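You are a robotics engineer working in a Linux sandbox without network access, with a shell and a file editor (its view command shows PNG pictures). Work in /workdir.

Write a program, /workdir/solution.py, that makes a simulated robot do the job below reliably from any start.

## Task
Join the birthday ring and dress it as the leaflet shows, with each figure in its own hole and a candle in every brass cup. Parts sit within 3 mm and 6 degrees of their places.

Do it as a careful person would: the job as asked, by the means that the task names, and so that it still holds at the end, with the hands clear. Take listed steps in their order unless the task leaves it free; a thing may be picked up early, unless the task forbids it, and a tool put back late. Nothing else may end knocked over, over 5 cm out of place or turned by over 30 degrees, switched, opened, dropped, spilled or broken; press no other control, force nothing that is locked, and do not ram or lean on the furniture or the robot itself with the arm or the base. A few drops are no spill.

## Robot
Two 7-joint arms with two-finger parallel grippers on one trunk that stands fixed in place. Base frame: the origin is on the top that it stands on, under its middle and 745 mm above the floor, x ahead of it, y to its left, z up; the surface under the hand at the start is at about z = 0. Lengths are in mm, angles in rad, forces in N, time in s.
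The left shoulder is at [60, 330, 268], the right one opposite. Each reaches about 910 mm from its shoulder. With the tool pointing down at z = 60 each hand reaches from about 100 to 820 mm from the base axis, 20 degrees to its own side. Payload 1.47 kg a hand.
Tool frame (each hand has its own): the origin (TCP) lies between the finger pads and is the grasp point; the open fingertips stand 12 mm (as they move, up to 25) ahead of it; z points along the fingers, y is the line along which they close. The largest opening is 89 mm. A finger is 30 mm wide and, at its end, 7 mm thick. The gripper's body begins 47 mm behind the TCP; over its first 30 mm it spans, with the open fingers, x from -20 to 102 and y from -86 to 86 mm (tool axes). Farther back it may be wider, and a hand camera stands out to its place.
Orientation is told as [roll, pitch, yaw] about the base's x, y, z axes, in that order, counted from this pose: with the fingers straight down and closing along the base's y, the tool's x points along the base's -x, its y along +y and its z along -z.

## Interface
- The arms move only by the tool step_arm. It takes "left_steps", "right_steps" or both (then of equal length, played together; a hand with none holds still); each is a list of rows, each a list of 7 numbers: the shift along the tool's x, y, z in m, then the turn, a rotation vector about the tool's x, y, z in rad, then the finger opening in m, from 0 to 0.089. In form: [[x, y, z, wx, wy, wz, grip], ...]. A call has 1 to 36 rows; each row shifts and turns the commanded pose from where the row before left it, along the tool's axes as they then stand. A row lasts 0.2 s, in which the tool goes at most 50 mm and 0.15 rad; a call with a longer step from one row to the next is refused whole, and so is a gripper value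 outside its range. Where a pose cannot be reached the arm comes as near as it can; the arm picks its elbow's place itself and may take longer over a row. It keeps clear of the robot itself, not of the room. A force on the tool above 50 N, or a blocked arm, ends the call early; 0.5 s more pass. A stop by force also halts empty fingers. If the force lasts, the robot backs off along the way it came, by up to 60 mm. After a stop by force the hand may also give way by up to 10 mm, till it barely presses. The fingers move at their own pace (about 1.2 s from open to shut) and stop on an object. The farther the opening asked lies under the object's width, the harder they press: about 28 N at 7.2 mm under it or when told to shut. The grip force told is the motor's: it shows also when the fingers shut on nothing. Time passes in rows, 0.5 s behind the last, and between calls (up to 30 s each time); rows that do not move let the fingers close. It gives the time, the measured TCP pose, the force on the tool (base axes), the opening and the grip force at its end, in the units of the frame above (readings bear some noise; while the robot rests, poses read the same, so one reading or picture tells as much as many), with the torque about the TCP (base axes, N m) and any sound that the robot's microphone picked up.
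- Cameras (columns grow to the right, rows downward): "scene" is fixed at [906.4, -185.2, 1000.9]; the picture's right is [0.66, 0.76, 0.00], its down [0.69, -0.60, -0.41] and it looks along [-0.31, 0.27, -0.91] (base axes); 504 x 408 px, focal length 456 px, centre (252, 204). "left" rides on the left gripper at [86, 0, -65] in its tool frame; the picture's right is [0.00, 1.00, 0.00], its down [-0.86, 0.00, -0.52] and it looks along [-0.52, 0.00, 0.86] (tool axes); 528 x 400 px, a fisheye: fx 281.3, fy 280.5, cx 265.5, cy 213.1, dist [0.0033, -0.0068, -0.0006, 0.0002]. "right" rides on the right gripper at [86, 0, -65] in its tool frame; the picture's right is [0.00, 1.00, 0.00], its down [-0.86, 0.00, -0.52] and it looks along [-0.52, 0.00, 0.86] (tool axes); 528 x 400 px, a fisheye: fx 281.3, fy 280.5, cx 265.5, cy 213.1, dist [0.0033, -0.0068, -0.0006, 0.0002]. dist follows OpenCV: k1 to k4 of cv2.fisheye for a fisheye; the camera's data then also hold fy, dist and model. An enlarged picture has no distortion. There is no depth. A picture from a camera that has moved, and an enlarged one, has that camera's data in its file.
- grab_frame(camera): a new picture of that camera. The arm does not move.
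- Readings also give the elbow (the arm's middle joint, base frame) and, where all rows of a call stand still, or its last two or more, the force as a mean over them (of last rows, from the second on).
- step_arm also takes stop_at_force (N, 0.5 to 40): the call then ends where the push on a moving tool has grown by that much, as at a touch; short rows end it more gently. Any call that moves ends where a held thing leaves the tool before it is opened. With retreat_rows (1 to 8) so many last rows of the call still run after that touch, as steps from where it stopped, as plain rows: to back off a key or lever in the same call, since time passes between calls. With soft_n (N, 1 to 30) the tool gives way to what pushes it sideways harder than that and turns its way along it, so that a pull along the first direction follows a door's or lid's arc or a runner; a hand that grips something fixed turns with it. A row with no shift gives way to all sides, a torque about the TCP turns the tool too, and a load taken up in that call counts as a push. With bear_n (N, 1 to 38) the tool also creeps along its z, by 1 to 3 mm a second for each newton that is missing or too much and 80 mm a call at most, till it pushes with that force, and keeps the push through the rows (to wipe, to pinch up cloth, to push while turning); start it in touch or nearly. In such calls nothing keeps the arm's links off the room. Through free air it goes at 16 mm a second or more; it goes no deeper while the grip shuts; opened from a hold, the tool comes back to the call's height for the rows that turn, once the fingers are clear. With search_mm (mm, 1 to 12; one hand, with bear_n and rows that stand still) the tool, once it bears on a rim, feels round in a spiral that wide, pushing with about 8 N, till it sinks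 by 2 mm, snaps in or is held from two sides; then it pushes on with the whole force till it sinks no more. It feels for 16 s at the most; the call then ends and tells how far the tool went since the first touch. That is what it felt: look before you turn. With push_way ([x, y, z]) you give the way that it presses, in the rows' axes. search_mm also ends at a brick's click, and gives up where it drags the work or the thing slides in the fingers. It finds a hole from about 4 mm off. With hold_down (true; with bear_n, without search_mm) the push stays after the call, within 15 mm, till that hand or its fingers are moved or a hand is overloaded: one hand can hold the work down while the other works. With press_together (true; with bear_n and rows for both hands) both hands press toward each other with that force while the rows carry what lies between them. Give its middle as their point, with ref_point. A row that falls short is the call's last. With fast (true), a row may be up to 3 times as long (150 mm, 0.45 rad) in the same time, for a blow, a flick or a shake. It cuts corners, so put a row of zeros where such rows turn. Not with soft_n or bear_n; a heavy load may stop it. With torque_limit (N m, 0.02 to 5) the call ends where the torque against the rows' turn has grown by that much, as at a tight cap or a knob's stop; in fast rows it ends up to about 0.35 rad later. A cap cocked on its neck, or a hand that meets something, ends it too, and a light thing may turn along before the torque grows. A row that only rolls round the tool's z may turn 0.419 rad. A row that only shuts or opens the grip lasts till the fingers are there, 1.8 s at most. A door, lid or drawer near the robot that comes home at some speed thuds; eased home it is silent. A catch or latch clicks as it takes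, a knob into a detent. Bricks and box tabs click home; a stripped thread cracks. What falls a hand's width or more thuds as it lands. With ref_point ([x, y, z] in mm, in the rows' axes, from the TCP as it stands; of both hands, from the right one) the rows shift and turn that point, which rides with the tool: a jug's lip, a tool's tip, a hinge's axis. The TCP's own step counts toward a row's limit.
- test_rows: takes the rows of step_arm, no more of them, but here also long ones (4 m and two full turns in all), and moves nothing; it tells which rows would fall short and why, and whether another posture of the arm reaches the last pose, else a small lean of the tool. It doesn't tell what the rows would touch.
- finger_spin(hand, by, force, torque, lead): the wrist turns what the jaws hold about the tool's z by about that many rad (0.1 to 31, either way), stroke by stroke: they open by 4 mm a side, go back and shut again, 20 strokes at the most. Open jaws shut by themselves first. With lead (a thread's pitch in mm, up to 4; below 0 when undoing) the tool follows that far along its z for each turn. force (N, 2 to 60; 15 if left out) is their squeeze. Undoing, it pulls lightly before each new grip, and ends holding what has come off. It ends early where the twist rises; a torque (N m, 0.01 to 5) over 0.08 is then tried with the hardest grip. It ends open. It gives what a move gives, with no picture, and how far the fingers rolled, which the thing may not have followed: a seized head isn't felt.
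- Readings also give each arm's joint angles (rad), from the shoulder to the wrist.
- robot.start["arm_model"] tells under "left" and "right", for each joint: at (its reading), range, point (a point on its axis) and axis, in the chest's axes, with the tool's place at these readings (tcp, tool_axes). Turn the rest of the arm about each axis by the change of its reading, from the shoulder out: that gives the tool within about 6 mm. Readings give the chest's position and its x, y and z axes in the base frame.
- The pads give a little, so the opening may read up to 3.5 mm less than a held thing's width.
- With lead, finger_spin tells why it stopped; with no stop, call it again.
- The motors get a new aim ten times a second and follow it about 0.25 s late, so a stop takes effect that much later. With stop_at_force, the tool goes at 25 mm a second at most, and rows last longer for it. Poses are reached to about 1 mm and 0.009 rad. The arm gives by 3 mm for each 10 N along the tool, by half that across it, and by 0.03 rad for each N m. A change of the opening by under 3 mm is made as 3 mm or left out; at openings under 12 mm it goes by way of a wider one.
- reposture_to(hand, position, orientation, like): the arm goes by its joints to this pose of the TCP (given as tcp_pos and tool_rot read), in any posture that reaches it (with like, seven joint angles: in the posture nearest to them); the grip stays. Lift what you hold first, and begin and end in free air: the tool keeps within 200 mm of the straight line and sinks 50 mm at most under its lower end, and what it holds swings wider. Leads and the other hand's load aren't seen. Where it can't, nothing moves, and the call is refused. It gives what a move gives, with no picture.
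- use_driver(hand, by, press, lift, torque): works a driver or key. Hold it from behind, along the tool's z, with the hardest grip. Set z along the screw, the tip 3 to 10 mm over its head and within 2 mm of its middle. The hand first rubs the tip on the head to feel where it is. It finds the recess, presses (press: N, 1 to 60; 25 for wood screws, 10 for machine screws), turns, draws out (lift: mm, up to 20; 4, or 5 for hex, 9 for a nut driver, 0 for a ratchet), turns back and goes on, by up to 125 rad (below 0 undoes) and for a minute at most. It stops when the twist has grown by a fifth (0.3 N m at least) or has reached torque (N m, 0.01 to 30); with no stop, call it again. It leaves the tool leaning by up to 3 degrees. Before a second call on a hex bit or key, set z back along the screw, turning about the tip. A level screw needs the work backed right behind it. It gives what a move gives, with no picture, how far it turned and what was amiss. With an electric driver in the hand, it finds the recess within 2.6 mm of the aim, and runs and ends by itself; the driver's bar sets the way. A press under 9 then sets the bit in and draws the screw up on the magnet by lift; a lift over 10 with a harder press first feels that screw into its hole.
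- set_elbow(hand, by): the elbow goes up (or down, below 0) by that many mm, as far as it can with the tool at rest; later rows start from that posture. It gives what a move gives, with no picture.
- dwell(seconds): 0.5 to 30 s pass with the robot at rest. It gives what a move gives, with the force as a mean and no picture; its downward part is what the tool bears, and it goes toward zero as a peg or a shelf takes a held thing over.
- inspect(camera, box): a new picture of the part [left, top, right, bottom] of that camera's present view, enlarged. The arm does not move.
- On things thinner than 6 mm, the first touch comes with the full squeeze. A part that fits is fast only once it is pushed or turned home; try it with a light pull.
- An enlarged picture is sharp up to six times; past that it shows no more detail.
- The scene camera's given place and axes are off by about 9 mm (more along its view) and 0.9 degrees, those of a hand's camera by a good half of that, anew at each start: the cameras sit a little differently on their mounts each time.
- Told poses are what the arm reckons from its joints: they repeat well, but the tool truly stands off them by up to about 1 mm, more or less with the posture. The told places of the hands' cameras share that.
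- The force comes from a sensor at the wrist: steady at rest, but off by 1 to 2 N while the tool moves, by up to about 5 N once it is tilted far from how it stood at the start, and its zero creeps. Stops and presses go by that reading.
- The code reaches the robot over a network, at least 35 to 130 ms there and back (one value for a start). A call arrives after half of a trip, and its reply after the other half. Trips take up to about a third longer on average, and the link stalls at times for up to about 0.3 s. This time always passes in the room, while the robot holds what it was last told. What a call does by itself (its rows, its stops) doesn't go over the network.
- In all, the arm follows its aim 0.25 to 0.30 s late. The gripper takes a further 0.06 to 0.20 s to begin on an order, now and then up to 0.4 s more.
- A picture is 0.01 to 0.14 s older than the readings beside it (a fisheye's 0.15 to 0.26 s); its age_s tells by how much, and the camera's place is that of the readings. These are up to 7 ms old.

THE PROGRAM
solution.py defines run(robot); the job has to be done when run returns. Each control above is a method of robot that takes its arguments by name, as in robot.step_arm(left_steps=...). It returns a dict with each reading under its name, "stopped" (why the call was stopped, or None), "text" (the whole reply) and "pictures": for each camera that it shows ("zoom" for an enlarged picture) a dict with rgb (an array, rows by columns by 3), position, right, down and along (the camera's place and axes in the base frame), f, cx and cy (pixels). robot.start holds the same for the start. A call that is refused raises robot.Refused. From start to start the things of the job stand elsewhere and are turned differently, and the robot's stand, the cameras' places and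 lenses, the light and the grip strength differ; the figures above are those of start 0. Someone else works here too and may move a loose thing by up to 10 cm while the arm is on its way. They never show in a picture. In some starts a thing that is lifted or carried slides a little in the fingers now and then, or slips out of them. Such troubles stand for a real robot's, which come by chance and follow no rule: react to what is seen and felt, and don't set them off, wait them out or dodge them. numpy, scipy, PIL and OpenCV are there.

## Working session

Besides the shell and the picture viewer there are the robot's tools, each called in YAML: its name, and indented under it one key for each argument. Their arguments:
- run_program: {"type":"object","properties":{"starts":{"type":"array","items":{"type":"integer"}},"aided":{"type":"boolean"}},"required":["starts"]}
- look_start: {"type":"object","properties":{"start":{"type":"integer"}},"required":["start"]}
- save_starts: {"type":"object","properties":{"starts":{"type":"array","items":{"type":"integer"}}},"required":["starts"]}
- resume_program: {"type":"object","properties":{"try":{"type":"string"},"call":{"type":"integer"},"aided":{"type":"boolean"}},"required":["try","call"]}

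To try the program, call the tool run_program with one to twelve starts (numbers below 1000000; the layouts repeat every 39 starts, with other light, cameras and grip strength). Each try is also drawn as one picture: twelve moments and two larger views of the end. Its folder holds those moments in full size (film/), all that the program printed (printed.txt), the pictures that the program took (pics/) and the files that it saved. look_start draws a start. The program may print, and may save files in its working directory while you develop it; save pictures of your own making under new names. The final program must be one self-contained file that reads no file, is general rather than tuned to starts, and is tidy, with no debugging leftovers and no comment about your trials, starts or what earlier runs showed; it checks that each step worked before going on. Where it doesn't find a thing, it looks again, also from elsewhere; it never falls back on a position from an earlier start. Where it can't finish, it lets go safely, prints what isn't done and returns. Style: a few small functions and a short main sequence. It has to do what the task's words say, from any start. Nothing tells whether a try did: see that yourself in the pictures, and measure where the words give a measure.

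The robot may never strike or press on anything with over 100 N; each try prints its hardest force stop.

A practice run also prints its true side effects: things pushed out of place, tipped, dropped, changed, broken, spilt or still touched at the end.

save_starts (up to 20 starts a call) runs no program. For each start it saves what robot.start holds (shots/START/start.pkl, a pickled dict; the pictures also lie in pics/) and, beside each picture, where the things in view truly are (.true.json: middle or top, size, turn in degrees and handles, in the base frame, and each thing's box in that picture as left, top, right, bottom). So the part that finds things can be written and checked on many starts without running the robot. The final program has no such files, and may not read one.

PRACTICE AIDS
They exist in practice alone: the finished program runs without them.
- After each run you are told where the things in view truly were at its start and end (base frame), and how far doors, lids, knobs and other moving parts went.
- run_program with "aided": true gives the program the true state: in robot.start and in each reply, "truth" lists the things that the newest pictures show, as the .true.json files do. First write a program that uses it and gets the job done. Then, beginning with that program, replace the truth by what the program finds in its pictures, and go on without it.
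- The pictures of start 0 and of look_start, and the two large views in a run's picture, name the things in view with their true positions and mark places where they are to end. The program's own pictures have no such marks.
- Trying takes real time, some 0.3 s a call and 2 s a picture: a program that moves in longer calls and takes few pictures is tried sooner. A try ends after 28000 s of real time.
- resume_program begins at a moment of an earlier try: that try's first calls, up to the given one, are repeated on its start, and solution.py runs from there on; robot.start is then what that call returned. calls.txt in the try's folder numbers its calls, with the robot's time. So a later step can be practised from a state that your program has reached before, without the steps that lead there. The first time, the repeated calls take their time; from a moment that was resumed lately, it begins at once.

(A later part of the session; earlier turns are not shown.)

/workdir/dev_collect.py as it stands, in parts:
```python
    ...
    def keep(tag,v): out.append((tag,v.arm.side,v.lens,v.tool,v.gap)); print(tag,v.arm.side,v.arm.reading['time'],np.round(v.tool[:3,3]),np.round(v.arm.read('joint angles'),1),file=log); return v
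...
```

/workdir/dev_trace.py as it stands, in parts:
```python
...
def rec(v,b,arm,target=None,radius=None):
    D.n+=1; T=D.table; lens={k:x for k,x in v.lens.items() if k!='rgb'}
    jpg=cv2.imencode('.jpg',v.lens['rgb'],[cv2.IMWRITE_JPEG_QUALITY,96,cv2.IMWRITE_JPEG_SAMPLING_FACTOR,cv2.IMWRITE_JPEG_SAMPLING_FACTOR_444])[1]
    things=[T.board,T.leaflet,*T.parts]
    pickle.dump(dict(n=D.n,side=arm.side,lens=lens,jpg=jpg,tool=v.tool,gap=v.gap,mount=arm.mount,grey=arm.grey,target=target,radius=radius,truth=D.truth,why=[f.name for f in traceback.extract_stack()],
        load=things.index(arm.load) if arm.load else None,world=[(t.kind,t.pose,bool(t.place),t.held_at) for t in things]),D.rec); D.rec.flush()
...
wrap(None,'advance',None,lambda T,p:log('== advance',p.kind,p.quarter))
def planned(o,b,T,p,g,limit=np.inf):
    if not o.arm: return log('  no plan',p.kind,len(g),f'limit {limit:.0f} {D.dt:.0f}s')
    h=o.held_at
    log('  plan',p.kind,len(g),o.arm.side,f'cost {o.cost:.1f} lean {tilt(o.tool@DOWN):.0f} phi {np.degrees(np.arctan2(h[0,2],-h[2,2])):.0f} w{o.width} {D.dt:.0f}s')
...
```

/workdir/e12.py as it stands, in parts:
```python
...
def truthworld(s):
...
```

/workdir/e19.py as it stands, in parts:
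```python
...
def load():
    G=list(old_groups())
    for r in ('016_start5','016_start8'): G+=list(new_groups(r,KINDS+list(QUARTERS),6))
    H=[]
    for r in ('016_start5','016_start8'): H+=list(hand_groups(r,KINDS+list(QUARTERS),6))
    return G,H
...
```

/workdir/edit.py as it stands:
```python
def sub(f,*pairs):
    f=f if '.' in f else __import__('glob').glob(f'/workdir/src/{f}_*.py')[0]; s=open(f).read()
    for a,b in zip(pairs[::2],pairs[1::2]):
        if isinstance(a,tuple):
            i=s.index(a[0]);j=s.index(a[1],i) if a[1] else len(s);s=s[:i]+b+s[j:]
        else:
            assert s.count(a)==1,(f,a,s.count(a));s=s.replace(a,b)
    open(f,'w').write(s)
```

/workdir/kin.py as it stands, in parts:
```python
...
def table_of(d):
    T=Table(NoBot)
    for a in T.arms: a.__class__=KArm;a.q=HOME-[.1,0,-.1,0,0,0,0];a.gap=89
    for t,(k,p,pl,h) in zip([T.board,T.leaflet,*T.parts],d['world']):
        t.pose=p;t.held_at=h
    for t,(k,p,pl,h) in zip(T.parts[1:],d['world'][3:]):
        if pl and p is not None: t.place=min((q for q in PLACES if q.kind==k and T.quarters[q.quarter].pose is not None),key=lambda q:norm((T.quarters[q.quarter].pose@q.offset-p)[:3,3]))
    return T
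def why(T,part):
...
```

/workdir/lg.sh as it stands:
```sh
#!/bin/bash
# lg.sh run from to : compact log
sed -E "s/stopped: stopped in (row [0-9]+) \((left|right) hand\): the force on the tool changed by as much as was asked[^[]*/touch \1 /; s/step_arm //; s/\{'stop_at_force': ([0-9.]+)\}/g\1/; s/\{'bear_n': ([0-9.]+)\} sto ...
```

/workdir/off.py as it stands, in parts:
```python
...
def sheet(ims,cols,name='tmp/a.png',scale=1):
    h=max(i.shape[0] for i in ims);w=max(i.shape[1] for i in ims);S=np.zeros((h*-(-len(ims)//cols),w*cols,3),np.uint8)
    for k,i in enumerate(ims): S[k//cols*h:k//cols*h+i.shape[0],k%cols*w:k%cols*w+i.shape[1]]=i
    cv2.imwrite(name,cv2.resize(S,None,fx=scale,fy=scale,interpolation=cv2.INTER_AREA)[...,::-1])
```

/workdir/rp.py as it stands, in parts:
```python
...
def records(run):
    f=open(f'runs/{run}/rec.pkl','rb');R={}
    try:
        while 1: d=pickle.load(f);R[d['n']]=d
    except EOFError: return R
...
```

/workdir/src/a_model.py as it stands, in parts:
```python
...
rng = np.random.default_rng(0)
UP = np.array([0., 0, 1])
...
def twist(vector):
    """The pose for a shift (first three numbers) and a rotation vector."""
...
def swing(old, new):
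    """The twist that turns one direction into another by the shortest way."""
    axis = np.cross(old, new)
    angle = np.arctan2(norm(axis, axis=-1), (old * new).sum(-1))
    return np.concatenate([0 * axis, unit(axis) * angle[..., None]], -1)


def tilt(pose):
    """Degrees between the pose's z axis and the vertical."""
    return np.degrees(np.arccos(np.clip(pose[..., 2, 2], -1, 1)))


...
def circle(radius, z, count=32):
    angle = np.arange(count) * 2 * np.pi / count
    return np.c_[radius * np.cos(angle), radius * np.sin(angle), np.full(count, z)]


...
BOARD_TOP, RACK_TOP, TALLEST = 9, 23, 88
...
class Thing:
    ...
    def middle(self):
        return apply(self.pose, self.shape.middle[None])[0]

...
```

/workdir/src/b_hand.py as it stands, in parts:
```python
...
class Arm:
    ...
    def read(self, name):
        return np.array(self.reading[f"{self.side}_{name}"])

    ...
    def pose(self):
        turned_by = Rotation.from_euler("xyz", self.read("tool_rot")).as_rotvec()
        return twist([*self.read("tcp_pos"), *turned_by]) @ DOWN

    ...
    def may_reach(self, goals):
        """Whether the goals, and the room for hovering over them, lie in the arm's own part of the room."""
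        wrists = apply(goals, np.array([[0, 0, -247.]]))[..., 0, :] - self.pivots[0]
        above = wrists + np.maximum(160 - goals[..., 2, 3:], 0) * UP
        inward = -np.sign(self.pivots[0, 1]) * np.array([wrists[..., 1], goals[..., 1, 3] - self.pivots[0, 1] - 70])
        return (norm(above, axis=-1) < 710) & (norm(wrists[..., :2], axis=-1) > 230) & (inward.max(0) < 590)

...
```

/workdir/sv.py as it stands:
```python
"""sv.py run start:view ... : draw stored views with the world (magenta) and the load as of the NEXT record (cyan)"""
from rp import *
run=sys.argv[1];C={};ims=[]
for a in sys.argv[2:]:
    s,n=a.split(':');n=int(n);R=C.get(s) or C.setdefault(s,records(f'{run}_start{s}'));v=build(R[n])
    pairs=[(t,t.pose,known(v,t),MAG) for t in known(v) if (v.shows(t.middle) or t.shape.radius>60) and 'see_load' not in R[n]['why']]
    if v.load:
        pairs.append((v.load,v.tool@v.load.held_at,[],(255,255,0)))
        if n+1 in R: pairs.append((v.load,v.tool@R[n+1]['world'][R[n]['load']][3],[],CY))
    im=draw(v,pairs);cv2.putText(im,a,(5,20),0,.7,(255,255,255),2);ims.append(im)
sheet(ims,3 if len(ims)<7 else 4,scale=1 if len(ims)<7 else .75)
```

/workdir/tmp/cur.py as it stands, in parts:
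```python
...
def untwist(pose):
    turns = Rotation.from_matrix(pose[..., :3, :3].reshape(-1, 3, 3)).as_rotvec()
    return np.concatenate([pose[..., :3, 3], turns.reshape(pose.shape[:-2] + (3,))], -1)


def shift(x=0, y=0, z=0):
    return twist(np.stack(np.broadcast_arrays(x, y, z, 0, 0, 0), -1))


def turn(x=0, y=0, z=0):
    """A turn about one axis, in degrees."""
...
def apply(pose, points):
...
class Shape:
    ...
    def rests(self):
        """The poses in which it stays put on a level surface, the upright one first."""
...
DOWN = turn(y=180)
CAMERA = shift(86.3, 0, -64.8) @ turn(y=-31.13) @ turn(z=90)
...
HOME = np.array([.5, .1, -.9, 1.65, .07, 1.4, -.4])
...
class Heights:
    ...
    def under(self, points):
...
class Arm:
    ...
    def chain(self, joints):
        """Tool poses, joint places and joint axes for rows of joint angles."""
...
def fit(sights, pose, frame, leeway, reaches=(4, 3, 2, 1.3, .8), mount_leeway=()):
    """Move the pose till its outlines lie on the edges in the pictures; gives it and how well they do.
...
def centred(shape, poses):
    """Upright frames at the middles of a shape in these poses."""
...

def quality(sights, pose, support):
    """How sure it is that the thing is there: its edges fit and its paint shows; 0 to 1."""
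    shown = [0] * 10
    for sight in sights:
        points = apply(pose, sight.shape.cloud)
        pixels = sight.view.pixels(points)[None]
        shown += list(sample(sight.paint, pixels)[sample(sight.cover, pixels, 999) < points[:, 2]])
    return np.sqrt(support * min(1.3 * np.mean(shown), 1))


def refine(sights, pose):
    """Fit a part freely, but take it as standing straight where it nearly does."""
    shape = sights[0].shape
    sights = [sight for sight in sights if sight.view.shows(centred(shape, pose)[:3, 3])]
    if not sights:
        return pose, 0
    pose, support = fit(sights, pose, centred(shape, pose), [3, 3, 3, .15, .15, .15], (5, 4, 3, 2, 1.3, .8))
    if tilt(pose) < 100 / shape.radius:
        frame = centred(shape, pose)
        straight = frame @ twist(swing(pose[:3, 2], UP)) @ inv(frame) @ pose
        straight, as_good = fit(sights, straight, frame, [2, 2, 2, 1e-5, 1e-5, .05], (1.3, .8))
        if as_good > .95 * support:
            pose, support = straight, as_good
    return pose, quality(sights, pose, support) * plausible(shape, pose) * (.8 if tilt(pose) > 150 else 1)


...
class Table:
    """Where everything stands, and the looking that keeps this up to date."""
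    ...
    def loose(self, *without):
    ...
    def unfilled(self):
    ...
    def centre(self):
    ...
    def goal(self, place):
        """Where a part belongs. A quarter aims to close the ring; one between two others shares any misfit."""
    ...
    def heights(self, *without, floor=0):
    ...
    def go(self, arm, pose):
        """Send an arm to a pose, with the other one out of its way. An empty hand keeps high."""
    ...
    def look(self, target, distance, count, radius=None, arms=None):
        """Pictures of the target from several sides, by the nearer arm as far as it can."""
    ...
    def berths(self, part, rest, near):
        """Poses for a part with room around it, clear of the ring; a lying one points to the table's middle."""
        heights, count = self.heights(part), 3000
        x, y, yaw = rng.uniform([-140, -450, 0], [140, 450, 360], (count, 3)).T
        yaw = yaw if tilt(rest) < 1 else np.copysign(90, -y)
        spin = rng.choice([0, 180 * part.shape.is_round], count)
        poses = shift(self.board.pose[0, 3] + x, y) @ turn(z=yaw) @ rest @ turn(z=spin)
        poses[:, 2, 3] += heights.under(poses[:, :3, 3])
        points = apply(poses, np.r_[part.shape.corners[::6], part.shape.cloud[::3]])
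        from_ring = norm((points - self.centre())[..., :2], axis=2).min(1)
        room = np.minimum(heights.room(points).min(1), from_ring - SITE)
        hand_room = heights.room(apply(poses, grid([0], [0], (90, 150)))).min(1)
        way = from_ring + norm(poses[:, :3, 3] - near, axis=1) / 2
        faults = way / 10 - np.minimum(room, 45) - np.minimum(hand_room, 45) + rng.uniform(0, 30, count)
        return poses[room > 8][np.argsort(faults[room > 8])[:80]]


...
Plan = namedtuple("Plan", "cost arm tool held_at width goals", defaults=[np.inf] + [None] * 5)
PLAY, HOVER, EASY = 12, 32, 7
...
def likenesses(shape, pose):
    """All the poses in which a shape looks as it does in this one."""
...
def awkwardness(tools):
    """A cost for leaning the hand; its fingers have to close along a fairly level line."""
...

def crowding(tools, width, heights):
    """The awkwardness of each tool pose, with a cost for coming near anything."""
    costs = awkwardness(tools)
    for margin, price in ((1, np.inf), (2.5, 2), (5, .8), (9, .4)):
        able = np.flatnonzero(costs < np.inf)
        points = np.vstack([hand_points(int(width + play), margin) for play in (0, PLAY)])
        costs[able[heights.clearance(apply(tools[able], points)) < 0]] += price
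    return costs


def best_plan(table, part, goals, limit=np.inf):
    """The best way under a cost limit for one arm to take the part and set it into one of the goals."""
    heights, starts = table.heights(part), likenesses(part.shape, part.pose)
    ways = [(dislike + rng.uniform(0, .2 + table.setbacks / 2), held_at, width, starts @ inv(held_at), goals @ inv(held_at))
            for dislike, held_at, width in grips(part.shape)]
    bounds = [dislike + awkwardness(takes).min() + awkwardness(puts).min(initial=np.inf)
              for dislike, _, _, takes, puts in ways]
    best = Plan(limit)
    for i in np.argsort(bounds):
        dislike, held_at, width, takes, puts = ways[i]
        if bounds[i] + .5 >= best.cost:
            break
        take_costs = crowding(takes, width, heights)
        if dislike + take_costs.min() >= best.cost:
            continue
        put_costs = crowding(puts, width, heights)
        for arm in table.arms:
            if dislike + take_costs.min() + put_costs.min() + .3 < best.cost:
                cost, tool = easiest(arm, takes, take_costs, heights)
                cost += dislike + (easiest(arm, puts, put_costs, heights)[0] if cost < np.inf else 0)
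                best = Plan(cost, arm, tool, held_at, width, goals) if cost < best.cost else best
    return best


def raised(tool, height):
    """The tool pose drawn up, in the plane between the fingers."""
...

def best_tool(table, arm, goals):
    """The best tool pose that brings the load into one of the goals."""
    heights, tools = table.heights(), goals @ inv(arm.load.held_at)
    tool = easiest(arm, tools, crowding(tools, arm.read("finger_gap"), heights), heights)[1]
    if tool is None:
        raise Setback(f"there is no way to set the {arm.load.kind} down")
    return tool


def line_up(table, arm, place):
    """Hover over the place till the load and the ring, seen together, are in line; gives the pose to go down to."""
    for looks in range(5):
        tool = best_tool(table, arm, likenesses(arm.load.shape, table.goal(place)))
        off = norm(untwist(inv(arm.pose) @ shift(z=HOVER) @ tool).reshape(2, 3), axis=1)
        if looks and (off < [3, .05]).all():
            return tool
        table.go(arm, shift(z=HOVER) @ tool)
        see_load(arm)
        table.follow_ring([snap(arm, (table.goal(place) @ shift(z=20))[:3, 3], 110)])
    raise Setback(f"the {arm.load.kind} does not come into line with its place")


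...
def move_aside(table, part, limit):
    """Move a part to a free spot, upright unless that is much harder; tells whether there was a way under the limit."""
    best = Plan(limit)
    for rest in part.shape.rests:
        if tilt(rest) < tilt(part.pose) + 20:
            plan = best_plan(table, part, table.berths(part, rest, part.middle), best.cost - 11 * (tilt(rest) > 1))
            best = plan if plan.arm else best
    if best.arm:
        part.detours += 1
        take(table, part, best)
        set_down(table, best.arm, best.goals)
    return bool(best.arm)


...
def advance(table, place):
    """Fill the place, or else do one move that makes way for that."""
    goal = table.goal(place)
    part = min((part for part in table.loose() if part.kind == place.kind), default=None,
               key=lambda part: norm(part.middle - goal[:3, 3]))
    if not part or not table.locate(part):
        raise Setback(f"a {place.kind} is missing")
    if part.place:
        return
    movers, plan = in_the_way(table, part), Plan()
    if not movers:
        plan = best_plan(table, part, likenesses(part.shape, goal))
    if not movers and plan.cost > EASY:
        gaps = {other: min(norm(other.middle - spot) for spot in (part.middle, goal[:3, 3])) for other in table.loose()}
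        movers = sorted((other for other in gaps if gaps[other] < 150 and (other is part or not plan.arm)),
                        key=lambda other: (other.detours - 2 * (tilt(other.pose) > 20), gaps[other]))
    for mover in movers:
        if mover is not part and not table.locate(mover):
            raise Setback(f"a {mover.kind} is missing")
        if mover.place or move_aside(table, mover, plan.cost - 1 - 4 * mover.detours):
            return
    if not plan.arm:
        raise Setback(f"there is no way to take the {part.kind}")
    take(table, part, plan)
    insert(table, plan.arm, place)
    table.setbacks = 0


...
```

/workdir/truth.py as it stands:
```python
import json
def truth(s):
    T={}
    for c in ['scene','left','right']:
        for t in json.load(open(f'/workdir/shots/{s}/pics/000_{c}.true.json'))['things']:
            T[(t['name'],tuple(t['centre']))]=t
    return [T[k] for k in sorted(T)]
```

```bash
cd /workdir && python3 - <<'E'
from edit import sub
sub('b','''np.array([wrists[..., 1], goals[..., 1, 3] - self.pivots[0, 1] - 70])''','''np.array([wrists[..., 1], goals[..., 1, 3] - self.pivots[0, 1]])''')
sub('d','''def quality(sights''','''def levelled(shape, pose):
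    """The pose, turned upright about the shape's middle."""
    frame = centred(shape, pose)
    return frame @ twist(swing(pose[:3, 2], UP)) @ inv(frame) @ pose


def quality(sights''',
'''        frame = centred(shape, pose)
        straight = frame @ twist(swing(pose[:3, 2], UP)) @ inv(frame) @ pose
        straight, as_good = fit(sights, straight, frame, [2, 2, 2, 1e-5, 1e-5, .05], (1.3, .8))
''','''        straight, as_good = fit(sights, levelled(shape, pose), centred(shape, pose), [2, 2, 2, 1e-5, 1e-5, .05], (1.3, .8))
''')
sub('e','''        """Poses for a part with room around it, clear of the ring; a lying one points to the table's middle."""''',
'''        """Poses for a part on this side of the table, with room around it; a lying one points to the table's middle."""''',
'''        x, y, yaw = rng.uniform([-140, -450, 0], [140, 450, 360], (count, 3)).T
''','''        x, y, yaw = rng.uniform([-140, -250, 0], [140, 450, 360], (count, 3)).T * [[1], [np.copysign(1, near[1])], [1]]
''')
sub('f',('def crowding','    for margin, price'),'''def crowding(tools, width, heights, least):
    """The awkwardness of each tool pose, with a cost for coming near anything; `least` is the margin it must keep."""
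    costs = awkwardness(tools)
''','((1, np.inf), (2.5, 2),','((least, np.inf), (1, 6), (2.5, 2),',
'''    heights, starts = table.heights(part), likenesses(part.shape, part.pose)
''','''    heights, starts = table.heights(part), likenesses(part.shape, part.pose)
    least = 1 if table.setbacks < 3 else -1
    if table.setbacks and not part.shape.is_round:
        starts = np.r_[starts, [levelled(part.shape, part.pose)]]
''','crowding(takes, width, heights)','crowding(takes, width, heights, least)','crowding(puts, width, heights)','crowding(puts, width, heights, least)',
'def best_tool(table, arm, goals):','def best_tool(table, arm, goals, strain=.1):',
'''crowding(tools, arm.read("finger_gap"), heights), heights)[1]''','''crowding(tools, arm.read("finger_gap"), heights, least=-1), heights, strain)[1]''',
'''table.goal(place)))
        off =''','''table.goal(place)), strain=.1 + 10 * looks)
        off =''',
'''        if tilt(rest) < tilt(part.pose) + 20:
            plan = best_plan(table, part, table.berths(part, rest, part.middle), best.cost - 11 * (tilt(rest) > 1))
            best = plan if plan.arm else best
''','''        plan = best_plan(table, part, table.berths(part, rest, part.middle), best.cost - 11 * (tilt(rest) > 1))
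        best = plan if plan.arm else best
''')
E
grep -n "tilt" runs/0{16,17,18,19,20}_*/log.txt | grep "locate \(red\|yellow\|blue\)" | grep -v " t[0-3] " | awk '{print $1,$6,$10,$11}' | sort -u | head -20; python3 - <<'E'
from truth import truth
for s in range(39):
    o=[(x['name'][:12],x['tilt'],[round(v) for v in x['centre']]) for x in truth(s) if 'quarter' in x['name'] and x['tilt']>1]
    if o: print(s,o)
E
```

```text
runs/016_start5/log.txt:216: blue t9 h95.0
runs/016_start5/log.txt:257: blue t19 h72.6
runs/016_start5/log.txt:378: blue t8 h99.8
runs/016_start5/log.txt:837: yellow t4 h-44.5
runs/017_start19/log.txt:17: red t12 h159.5
runs/020_start43/log.txt:34: red t17 h-2.8
runs/020_start43/log.txt:46: red t18 h-2.5
runs/020_start43/log.txt:54: red t17 h-2.4
runs/020_start43/log.txt:66: red t17 h-2.7
runs/020_start43/log.txt:76: red t17 h-2.6
runs/020_start43/log.txt:86: red t18 h-2.6
runs/020_start58/log.txt:26: red t13 h159.9
runs/020_start77/log.txt:27: red t15 h-19.0
2 [('red ring qua', 12, [693, -235, 17])]
4 [('red ring qua', 18, [734, -362, 18])]
15 [('blue ring qu', 12, [414, -357, 18])]
19 [('red ring qua', 12, [686, -278, 18])]
29 [('blue ring qu', 8, [368, -451, 19])]
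34 [('blue ring qu', 8, [318, -333, 19])]
38 [('red ring qua', 15, [634, -108, 18])]grep: runs/018_*/log.txt: No such file or directory
grep: runs/019_*/log.txt: No such file or directory
```

```bash
cd /workdir && python3 - <<'E'
from edit import sub
sub('f','def best_plan(table, part, goals, limit=np.inf):','def best_plan(table, part, starts, goals, limit=np.inf):',
'''for one arm to take the part and set it into one of the goals."""''','''for one arm to take the part from one of the starts into one of the goals."""''',
'''    heights, starts = table.heights(part), likenesses(part.shape, part.pose)
    least = 1 if table.setbacks < 3 else -1
    if table.setbacks and not part.shape.is_round:
        starts = np.r_[starts, [levelled(part.shape, part.pose)]]
''','''    heights, least = table.heights(part), 1 if table.setbacks < 3 else -1
''',
'''    best = Plan(limit)
    for rest in part.shape.rests:
        plan = best_plan(table, part, table.berths''','''    best, starts = Plan(limit), likenesses(part.shape, part.pose)
    if not part.shape.is_round:  # for this, a quarter that lies askew may be gripped as if it were level
        starts = np.r_[starts, [levelled(part.shape, part.pose)]]
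    for rest in part.shape.rests:
        plan = best_plan(table, part, starts, table.berths''',
'best_plan(table, part, likenesses(part.shape, goal))','best_plan(table, part, likenesses(part.shape, part.pose), likenesses(part.shape, goal))')
sub('dev_trace.py','def planned(o,b,T,p,g,limit=np.inf)','def planned(o,b,T,p,s,g,limit=np.inf)','tool=v.tool,','tool=v.tool,joints=[a.joints for a in T.arms],')
E
cat > e37.py <<'E'
"""stress test of the planner: kinematic arms, random toppled parts.  e37.py seed0 seed1 [layouts]"""
from e12 import *
import cur,traceback
from multiprocessing import Pool
from scipy.optimize import least_squares
LY=pickle.load(open('tmp/lying.pkl','rb'))
class Bot:
    class Refused(Exception): pass
    def __init__(s,st): s.start=st
class KArm(Arm):
    def read(s,n): return s.q if n=='joint angles' else s.gap
    @property
    def pose(s): return s.chain(s.q[None])[0][0]
    def goto(s,pose):
        for _ in range(3):
            tool,piv,ax=s.chain(s.q[None]);e=np.r_[(pose-tool[0])[:3,3]/300,untwist(pose@inv(tool[0]))[3:]]
            J=np.concatenate([np.cross(ax[0],tool[0,:3,3]-piv[0])/300,ax[0]],1)
            s.q=s.q+J@np.linalg.solve(J.T@J+1e-5*np.eye(6),e)
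    def move(s,way,pace=40,**g):
        for there in way:
            here=s.pose;ch=untwist(inv(here)@there);n=int(max(norm(ch[:3])/40,norm(ch[3:])/.125))+1
            for p in here@twist(np.linspace(0,1,n+1)[1:,None]*ch): s.goto(p)
            if norm((s.pose-there)[:3,3])>6 or (s.q<s.limits[:,0]).any() or (s.q>s.limits[:,1]).any(): s.T.out.append(f'SHORT{s.q.round(1)}');return 'it fell short'
    def rest(s,h):
        if abs(s.q-HOME).max()>.3: s.T.rests+=bool(s.load)
        s.q=HOME-[.1,0,-.1,0,0,0,0]
    def set_grip(s,g): s.grip=g;s.gap=g
def topple(T,p,r,near,R=100):
    H=T.heights(p)
    for _ in range(300):
        rest=p.shape.rests[r.integers(len(p.shape.rests))] if r.random()<.3 else p.shape.rests[-1]
        a=r.uniform(0,6.28);d=R*r.random()**.5
        pose=shift(near[0]+d*np.cos(a),near[1]+d*np.sin(a))@turn(z=r.uniform(0,360))@rest
        pts=apply(pose,np.r_[p.shape.corners,p.shape.cloud]);u=H.under(pts)
        if u.max()<=9 and u.min()==u.max() and pts[:,0].max()<T.board.pose[0,3]+185: p.pose=shift(z=u.max())@pose;return
def world(s,seed):
    r=np.random.default_rng(seed*100+s);T=Table(Bot(pickle.load(open(f'shots/{s}/start.pkl','rb'))));W=truthworld(s);T.out=[];T.rests=0
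    for a in T.arms: a.__class__=KArm;a.q=HOME-[.1,0,-.1,0,0,0,0];a.gap=89;a.T=T
    T.board.pose=W[0].pose;T.green.pose=W[1].pose;T.leaflet.pose=W[0].pose@shift(-195)
    for t in W[2:]:
        if t.kind=='leaflet': T.leaflet.pose=t.pose;continue
        p=next(p for p in T.parts if p.kind==t.kind and p.pose is None);p.pose=t.pose
        if t.shape.is_round and t.tilt>3:
            p.pose=shift(*t.centre)@turn(z=r.uniform(0,360))@turn(y=t.tilt)@shift(*-t.shape.middle)
        if (s,t.kind) in LY and t.tilt>15: p.pose=LY[s,t.kind]
    for p in T.parts:
        if p.pose is None:
            p.pose=T.board.pose@shift(-105,144+54*r.integers(4),10);topple(T,p,r,p.middle)
    return T,r
def one(job):
    s,seed=job;T,r=world(s,seed);out=T.out;t0=time.time();cur.rng=np.random.default_rng(seed)
    todo={T.parts[i] for i in r.choice(np.arange(1,16),3)} if seed else set()
    def take(T,p,plan):
        a=plan.arm;a.grip=plan.width+PLAY;T.go(a,raised(plan.tool,50));a.move([plan.tool]);a.move([raised(plan.tool,HOVER)]);a.grip=0
        a.gap=plan.width;a.load=p;p.held_at=plan.held_at@shift(*r.normal(0,.5,3));p.was=f'{tilt(p.pose):.0f}@{p.middle[0]:.0f},{p.middle[1]:.0f}';p.pose=None;T.plan=plan
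    def fin(T,arm,goals,tag):
        tool=best_tool(T,arm,goals);T.go(arm,shift(z=HOVER)@tool);arm.move([tool]);arm.move([shift(z=HOVER)@tool]);p=arm.load;p.pose=tool@p.held_at;arm.load=None;pl=T.plan;arm.set_grip(arm.gap+11)
        if tag or pl.cost>7: out.append(f"{tag}{p.kind[:3]}{p.was}{'>%.0f'%tilt(p.pose) if tag else ''}{arm.side[0].upper()}:{pl.cost:.0f}({tilt(pl.tool@DOWN):.0f},{tilt(tool@DOWN):.0f})")
        return p
    def insert(T,arm,place): fin(T,arm,likenesses(arm.load.shape,T.goal(place)),'').place=place
    def locate(p):
        if p in todo:
            todo.remove(p);topple(T,p,r,p.middle if r.random()<.6 else T.centre(),100 if r.random()<.7 else 200)
        T.look(p.middle,200,3);return True
    cur.snap=lambda arm,*a:types.SimpleNamespace(camera=arm.pose@CAMERA)
    cur.take=take;cur.insert=insert;cur.set_down=lambda T,arm,b:fin(T,arm,b,'m-');T.locate=locate
    for k in range(45):
        if not T.unfilled(): break
        try: advance(T,T.unfilled()[0])
        except Setback as e:
            out.append(f'!!{e}');T.setbacks+=1
            pickle.dump(dict(world=[(t.kind,t.pose,bool(t.place),t.held_at) for t in [T.board,T.leaflet,*T.parts]]),open(f'tmp/w_{s}_{seed}.pkl','wb'))
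            for a in T.arms:
                if a.load: p=a.load;p.pose=a.pose@p.held_at;topple(T,p,r,p.middle,200);a.load=None
                a.rest(None)
            if T.setbacks>3: break
    return f"{'FAIL' if T.unfilled() else 'ok'} {s}/{seed} {time.time()-t0:.0f}s via{T.rests} "+' '.join(out)
if __name__=='__main__':
    for o in Pool(2).imap(one,[(int(s),k) for k in range(int(sys.argv[1]),int(sys.argv[2])) for s in sys.argv[3:] or range(39)]): print(o,flush=True)
E
export OMP_NUM_THREADS=1; python3 - <<'E'
from kin import *
for s,k in ((43,'red'),(59,'cup'),(66,'fir'),(71,'fir')):
    R=records(f'020_start{s}');n=max(n for n,d in R.items() if 'locate' in d['why']);T=table_of(R[n])
    part=min((p for p in T.loose() if p.kind==k),key=lambda p:norm(p.middle-R[n]['target']))
    def tk(T,p,pl): print(s,k,pl.arm.side,round(pl.cost,1),'lean',tilt(pl.tool@DOWN).round(),'w',pl.width,'goal tilt',tilt(pl.goals[0]).round())
    cur.take=tk;cur.set_down=lambda *a:0
    t0=time.time();print(move_aside(T,part,np.inf),time.time()-t0)
E
timeout 500 python3 e37.py 0 1 4 20 27 32 7 13
```

```text
False 0.1382913589477539
59 cup left 11.3 lean 40.0 w 29.5 goal tilt 110.0
True 6.144537925720215
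False 1.0513694286346436
False 1.4278805255889893
ok 4/0 44s via1 m-fir0@489,-256>0R:1(0,0) m-gno112@733,166>93L:4(2,17) gno93@593,375L:11(53,40)
ok 20/0 49s via1 m-cup111@763,-145>63R:7(41,7) cup63@666,-282R:8(53,10) m-cup107@687,250>63L:5(7,37) fir73@587,25L:8(13,60) gno94@528,270L:11(34,60)
ok 27/0 41s via1 m-gno60@563,416>0L:5(30,30) m-fir100@361,335>100L:5(10,10) fir100@693,85R:10(50,50)
ok 32/0 29s via0 m-blu0@633,-54>0R:1(0,0) fir56@333,-202L:7(26,30)
FAIL 7/0 33s via1 m-fir100@625,89>100L:2(0,0) m-cup63@745,131>0L:10(16,70) SHORT[-1.   2.8  1.9  3.1  3.3 -1.3 -1.3] !!the left hand did not get there: it fell short !!no camera gets a view of the spot !!no camera gets a view of the spot !!no camera gets a view of the spot
ok 13/0 28s via1 fir51@290,52L:8(1,50)
```

```bash
cd /workdir && export OMP_NUM_THREADS=1; python3 - <<'E'
from kin import *
for s,k in ((43,'red'),(66,'fir'),(71,'fir')):
    R=records(f'020_start{s}');n=max(n for n,d in R.items() if 'locate' in d['why']);T=table_of(R[n])
    part=min((p for p in T.loose() if p.kind==k),key=lambda p:norm(p.middle-R[n]['target']))
    for rest in part.shape.rests:
        b=T.berths(part,rest,part.middle);print(s,len(b),tilt(rest),b[:3,:3,3].round())
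        st=likenesses(part.shape,part.pose)
        if s==43: st=np.r_[st,[levelled(part.shape,part.pose)]]
        t0=time.time();p=best_plan(T,part,st,b);print(p.cost,time.time()-t0)
    if s==43:
        part.pose=levelled(part.shape,part.pose);why(T,part)
E
```

```text
43 0 0.0 []
inf 0.014122962951660156Traceback (most recent call last):
  File "<stdin>", line 11, in <module>
  File "/workdir/kin.py", line 19, in why
    takes=starts@inv(h);aw=awkwardness(takes);c=crowding(takes,w,H)
                                                ~~~~~~~~^^^^^^^^^^^
TypeError: crowding() missing 1 required positional argument: 'least'
```

```bash
cd /workdir && export OMP_NUM_THREADS=1; sed -i 's/crowding(takes,w,H)/crowding(takes,w,H,1)/' kin.py; python3 - <<'E'
from kin import *
ims=[]
for s,k in ((43,'red'),(66,'fir'),(71,'fir')):
    R=records(f'020_start{s}');n=max(n for n,d in R.items() if 'locate' in d['why']);T=table_of(R[n])
    part=min((p for p in T.loose() if p.kind==k),key=lambda p:norm(p.middle-R[n]['target']))
    H=T.heights();im=cv2.applyColorMap(np.uint8(np.sqrt(H.top.clip(0,100)/100)*255),cv2.COLORMAP_JET)
    for rest in part.shape.rests:
        b=T.berths(part,rest,part.middle);print(s,len(b),tilt(rest),b[:3,:3,3].round().tolist())
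        for p in b: cv2.circle(im,(int(p[0,3]+100),int(p[1,3]+800)),4,(255,255,255) if tilt(rest)<1 else (255,0,255),-1)
        st=likenesses(part.shape,part.pose)
        if s==43: st=np.r_[st,[levelled(part.shape,part.pose)]]
        t0=time.time();p=best_plan(T,part,st,b);print(p.cost,time.time()-t0)
    ims.append(im[200:1400,300:950,::-1])
    if s==43:
        part.pose=levelled(part.shape,part.pose);why(T,part)
sheet(ims,3,scale=.55)
E
```

```text
43 0 0.0 []
inf 0.021345853805541992
red collision-free takes 48
  left may_reach 0 min above 899.0 max wrist xy 1039.0
  right may_reach 44 min above 683.0 max wrist xy 706.0Traceback (most recent call last):
  File "<stdin>", line 15, in <module>
  File "/workdir/kin.py", line 28, in why
    if m.any(): print('    margin',mg,np.isfinite(a.efforts(P[m],H,mg).min(0)).sum())
                                                  ~~~~~~~~~^^^^^^^^^^^
  File "/workdir/tmp/cur.py", line 353, in efforts
    paths = sweep(self.chain(joints[None])[0][0], np.r_[goals, goals], np.repeat([0, 1], len(goals)), 24)
                             ~~~~~~^^^^^^
TypeError: 'float' object is not subscriptable
```

View /workdir/tmp/a.png

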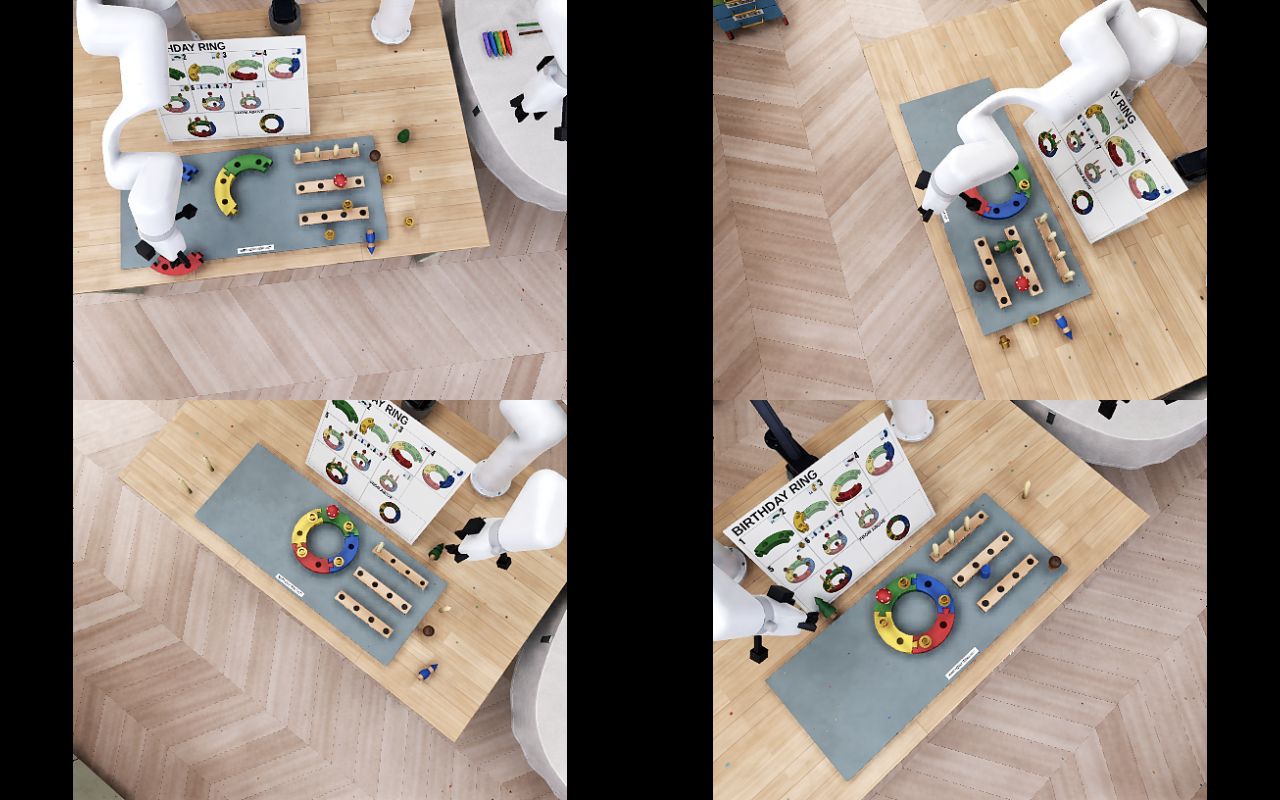

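```bash
cd /workdir && export OMP_NUM_THREADS=1; sed -i 's/a.efforts(P\[m\],H,mg)/a.efforts(P[m],H,a.q,mg)/' kin.py; cat > e38.py <<'E'
from kin import *
ims=[]
for s,k in ((43,'red'),(66,'fir'),(71,'fir')):
    R=records(f'020_start{s}');n=max(n for n,d in R.items() if 'locate' in d['why']);T=table_of(R[n])
    part=min((p for p in T.loose() if p.kind==k),key=lambda p:norm(p.middle-R[n]['target']))
    H=T.heights();im=cv2.applyColorMap(np.uint8(np.sqrt(H.top.clip(0,100)/100)*255),cv2.COLORMAP_JET)
    for rest in part.shape.rests:
        b=T.berths(part,rest,part.middle);print(s,len(b),tilt(rest),b[:3,:3,3].round().tolist())
        for p in b: cv2.circle(im,(int(p[0,3]+100),int(p[1,3]+800)),4,(255,255,255) if tilt(rest)<1 else (255,0,255),-1)
        st=likenesses(part.shape,part.pose)
        if s==43: st=np.r_[st,[levelled(part.shape,part.pose)]]
        t0=time.time();p=best_plan(T,part,st,b);print(p.cost,time.time()-t0)
    ims.append(im[200:1400,300:950,::-1])
sheet(ims,3,scale=.55)
E
python3 e38.py
```

```text
43 0 0.0 []
inf 0.0259854793548584
66 7 0.0 [[528.0, 447.0, 0.0], [676.0, 447.0, 0.0], [437.0, 447.0, 0.0]]
inf 0.7747862339019775
66 0 100.0 []
inf 0.09481048583984375
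71 2 0.0 [[531.0, -449.0, 0.0], [566.0, -449.0, 0.0]]
inf 1.3513247966766357
71 0 100.0 []
inf 0.08948206901550293
```

View /workdir/tmp/a.png

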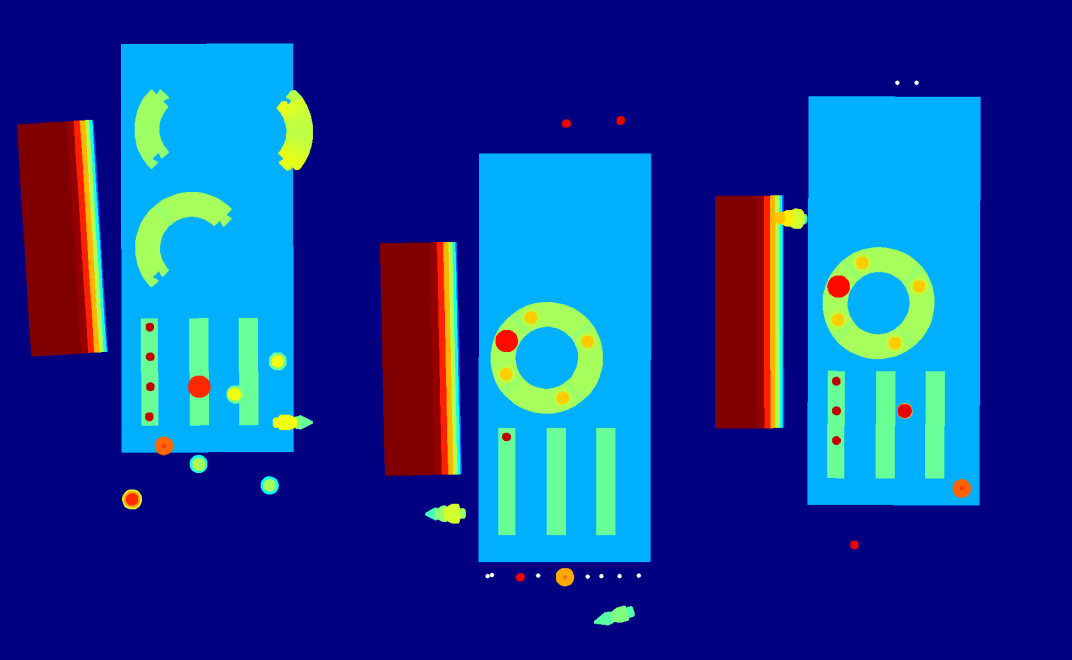

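```bash
cd /workdir && export OMP_NUM_THREADS=1; python3 - <<'E'
from edit import sub
sub('b','(self.top <= BOARD_TOP)','(self.top < BOARD_TOP + 1)')
E
python3 e38.py; ./lg.sh 020_start66 | grep -n gnome | cut -c1-150
```

```text
43 80 0.0 [[637.0, -353.0, 9.0], [629.0, -353.0, 9.0], [612.0, -369.0, 9.0]]
1.6007287582232768 0.36725854873657227
66 80 0.0 [[532.0, -121.0, 9.0], [549.0, -122.0, 9.0], [573.0, -123.0, 9.0]]
inf 2.0883982181549072
66 80 100.0 [[665.0, -175.0, 29.0], [524.0, -247.0, 29.0], [599.0, -236.0, 29.0]]
3.609287855612001 1.669203281402588
71 80 0.0 [[459.0, -222.0, 9.0], [480.0, -232.0, 9.0], [447.0, -249.0, 9.0]]
inf 1.7827565670013428
71 80 100.0 [[444.0, -344.0, 29.0], [485.0, -351.0, 29.0], [452.0, -333.0, 29.0]]
5.813964826171296 1.6126034259796143
3: 181 c71 v24 find gnome [559.9,382.9,15.6] t60 h-12.1 [err [-0.8,0,-0.3] T59]
80: 743 c345 v94 locate gnome [638.0,415.3,24.7] t106 h-66.9 q=0.89 [err [-1.2,0,-0.1] T106]
82: 743 c345 v94 no plan gnome 80 limit inf 1s
83: 743 c345 v94 no plan gnome 80 limit inf 2s
125: 1202 c522 v150 find gnome [700.3,509.9,14.3] t94 h-18.3 [err [-0.1,-0.6,0] T94]
```

```bash
cd /workdir && export OMP_NUM_THREADS=1; cat > traj.py <<'E'
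"""traj.py run name: true positions over the views"""
from rp import *
R=records(sys.argv[1]);last=None
for n,d in R.items():
    for x in d['truth']:
        if sys.argv[2] in x['name']:
            c=(np.array(x['centre']),x['tilt'])
            if last is None or norm(c[0]-last[0])>1 or abs(c[1]-last[1])>2: print(n,d['why'][-5:-2],c[0].round().tolist(),c[1]);last=c
E
python3 traj.py 020_start66 gnome | cut -c1-120 | head -40; ./lg.sh 020_start66 60 90
```

```text
1 ['w', 'calibrate', 'find_large_things'] [562.0, 414.0, 34.0] 59
55 ['line_up', 'w', 'see_load'] [616.0, 441.0, 15.0] 106
125 ['line_up', 'w', 'see_load'] [666.0, 521.0, 12.0] 94
 607 c274 v74 took cup [0.2,0,0,0,0,0] q=0.89 gap 20.3
 612 c277 v75 load [-0.3,0,-0.3,-0.1,0,0] s=0.66 gap 20.3 [err [-0.1,-0.5,-0.5] T0]
 613 c279 v76 ring 1 [0,0.3,-0.1,0,0,0] q=0.92
 613 c279 v76 lined up [515.1,-23.5,58.7] lean 0 [0.5,0.5,0.2,1.8,-0.1,0.9,-1.5]
 618 c281 v76 pressed True [-0.3,0.3,-0.3]
 638 c292 v79 ring 3 [0.1,-0.2,-0.1,0,0,0] q=0.91
 638 c292 v79 fills True cup yellow [0.1,-0.3,0] t0 h-0.0 q=0.88 [err [-0.3,-0.1,0.1] T0]
 638 c292 v79 == advance cup red
 655 c301 v82 locate cup [717.3,406.0,9.2] t0 h-87.1 q=0.88 [err [-0.7,0,0.5] T0]
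 655 c301 v82 plan cup 24 left cost 1.2 lean 0 phi -0 w19.5 0s
 666 c308 v83 took cup [-0.2,0.2,0,0,0,0] q=0.94 gap 20.3
 671 c311 v84 load [-0.1,-0.1,-0.1,0,0,0] s=0.67 gap 20.3 [err [0,-0.3,-0.3] T0]
 672 c313 v85 ring 1 [-0.3,0,-0.1,0,0,0.1] q=0.93
 672 c313 v85 lined up [617.9,20.7,58.6] lean 0 [0.6,0.7,-0.1,1.4,0.1,1.0,0.3]
 677 c315 v85 g4 touch row 17 [617.9,19.9,59.1] [0.1,0.1,0.3] 20.3 
 677 c315 v85 pressed True [0,-0.8,0.5]
 704 c327 v88 ring 3 [0.4,0.1,0.1,0,0,-0.1] q=0.92
 704 c327 v88 fills True cup red [0.1,-0.3,0] t0 h0.0 q=0.83 [err [0.1,0.2,0] T0]
 704 c327 v88 == advance cup blue
 725 c336 v91 locate cup [554.3,431.8,0] t0 h-96.5 q=0.92 [err [-0.7,-0.2,0.3] T0]
 743 c345 v94 locate gnome [638.0,415.3,24.7] t106 h-66.9 q=0.89 [err [-1.2,0,-0.1] T106]
 743 c345 v94 move_aside
 743 c345 v94 no plan gnome 80 limit inf 1s
 743 c345 v94 no plan gnome 80 limit inf 2s
 743 c345 v94 !! SETBACK in advance there is no way to take the cup q=0.89
 856 c380 v108 survey 22s board [576.1,51.2,0] t0 h0.1 leaflet [383.3,51.8,0] t0 h-1.2
 878 c389 v111 ring 3 [-0.8,-0.7,0.1,0,0,-0.1] q=0.91
 878 c389 v111 fills True cup red [0,-0.6,-0.1] t0 h-0.0 q=0.82 [err [0,0.1,0] T0]
 878 c389 v111 == advance cup blue
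 897 c398 v114 locate cup [554.4,431.8,0] t0 h-126.2 q=0.90 [err [-0.6,-0.2,0.3] T0]
 897 c398 v114 plan cup 24 left cost 1.4 lean 0 phi -0 w19.5 0s
```

```bash
cd /workdir && ./lg.sh 020_start66 | grep -E " v(5[0-5]|11[4-9]|12[0-6]) " | cut -c1-140; python3 sv.py 020 66:53 66:54 66:114 66:115 66:123 66:124
```

```text
 461 c182 v51 locate blue [467.9,-193.4,8.9] t0 h-17.1 q=0.93 [err [0.7,0.3,-0.1] T0]
 461 c182 v51 plan blue 1 right cost 1.7 lean 0 phi -0 w44 0s
 471 c189 v52 took blue [0.1,0,0,0,0,0.1] q=0.92 gap 44.7
 477 c192 v53 load [1.1,-0.6,1.2,0.1,-0.1,0] s=0.72 gap 44.7 [err [-0.1,0.5,-0.3] T0]
 478 c194 v54 ring 1 [1.2,1.0,0.1,0,0,-0.3] q=0.92
 478 c194 v54 lined up [545.2,129.1,38.4] lean 0 [0.7,0.9,0.1,1.2,-0.1,1.0,0.8]
 481 c196 v54 g4 touch row 11 [545.6,128.9,55.2] [0,0,-0.4] 44.7 
 484 c197 v54 bear7 [546.1,129.2,48.9] [-0.5,-0.6,4.3] 45.2 
 484 c197 v54 pressed False [0.9,0.1,10.5]
 488 c201 v55 load [1.3,-0.4,-1.7,-0.3,-5.0,0.4] s=0.71 gap 45.2 [err [0.5,0.4,0.5] T5]
 897 c398 v114 locate cup [554.4,431.8,0] t0 h-126.2 q=0.90 [err [-0.6,-0.2,0.3] T0]
 897 c398 v114 plan cup 24 left cost 1.4 lean 0 phi -0 w19.5 0s
 909 c405 v115 took cup [-0.2,0.2,0,0,0,0] q=0.95 gap 20.3
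 913 c408 v116 load [0,-0.6,0,-0.1,0,0] s=0.71 gap 20.3 [err [-1.4,0.6,0.8] T0]
 914 c410 v117 ring 1 [-0.3,-0.1,0.2,0,0,0.1] q=0.92
 914 c410 v117 lined up [573.4,122.8,59.0] lean 0 [0.9,0.5,-0.5,1.9,0.3,0.9,0.8]
 920 c412 v117 g4 touch row 17 [573.6,122.7,59.2] [1.0,0.7,0.5] 20.3 
 920 c412 v117 pressed True [0.2,-0.1,0.2]
 940 c423 v120 ring 3 [0.2,0,-0.1,0,0,0] q=0.92
 940 c423 v120 fills True cup blue [-0.3,0,0] t0 h0.0 q=0.82 [err [-1.0,-0.1,0.3] T0]
 940 c423 v120 == advance toadstool green
 961 c432 v123 locate toadstool [637.8,450.3,1.3] t0 h-22.4 q=0.85 [err [-0.2,-0.7,1.3] T0]
 961 c432 v123 plan toadstool 24 left cost 1.4 lean 0 phi -0 w37 0s
 974 c439 v124 took toadstool [-0.1,-0.2,0,0,0,0] q=0.77 gap 36.9
 980 c442 v125 load [0.6,-0.3,0.5,0.2,0.1,0] s=0.77 gap 36.9 [err [-0.3,0.2,1.6] T0]
 981 c444 v126 ring 1 [-0.2,0.1,-0.1,0,0,0] q=0.94
 981 c444 v126 lined up [470.4,19.0,76.2] lean 0 [1.6,0.6,-1.1,2.0,0.6,1.0,0.6]
 985 c446 v126 g4 touch row 12 [470.7,19.1,87.0] [0.9,0.6,-0.3] 36.9 
 988 c447 v126 bear7 [470.8,18.9,77.7] [-0.7,0.7,6.3] 36.9 
 988 c447 v126 pressed True [0.4,-0.1,1.5]
```

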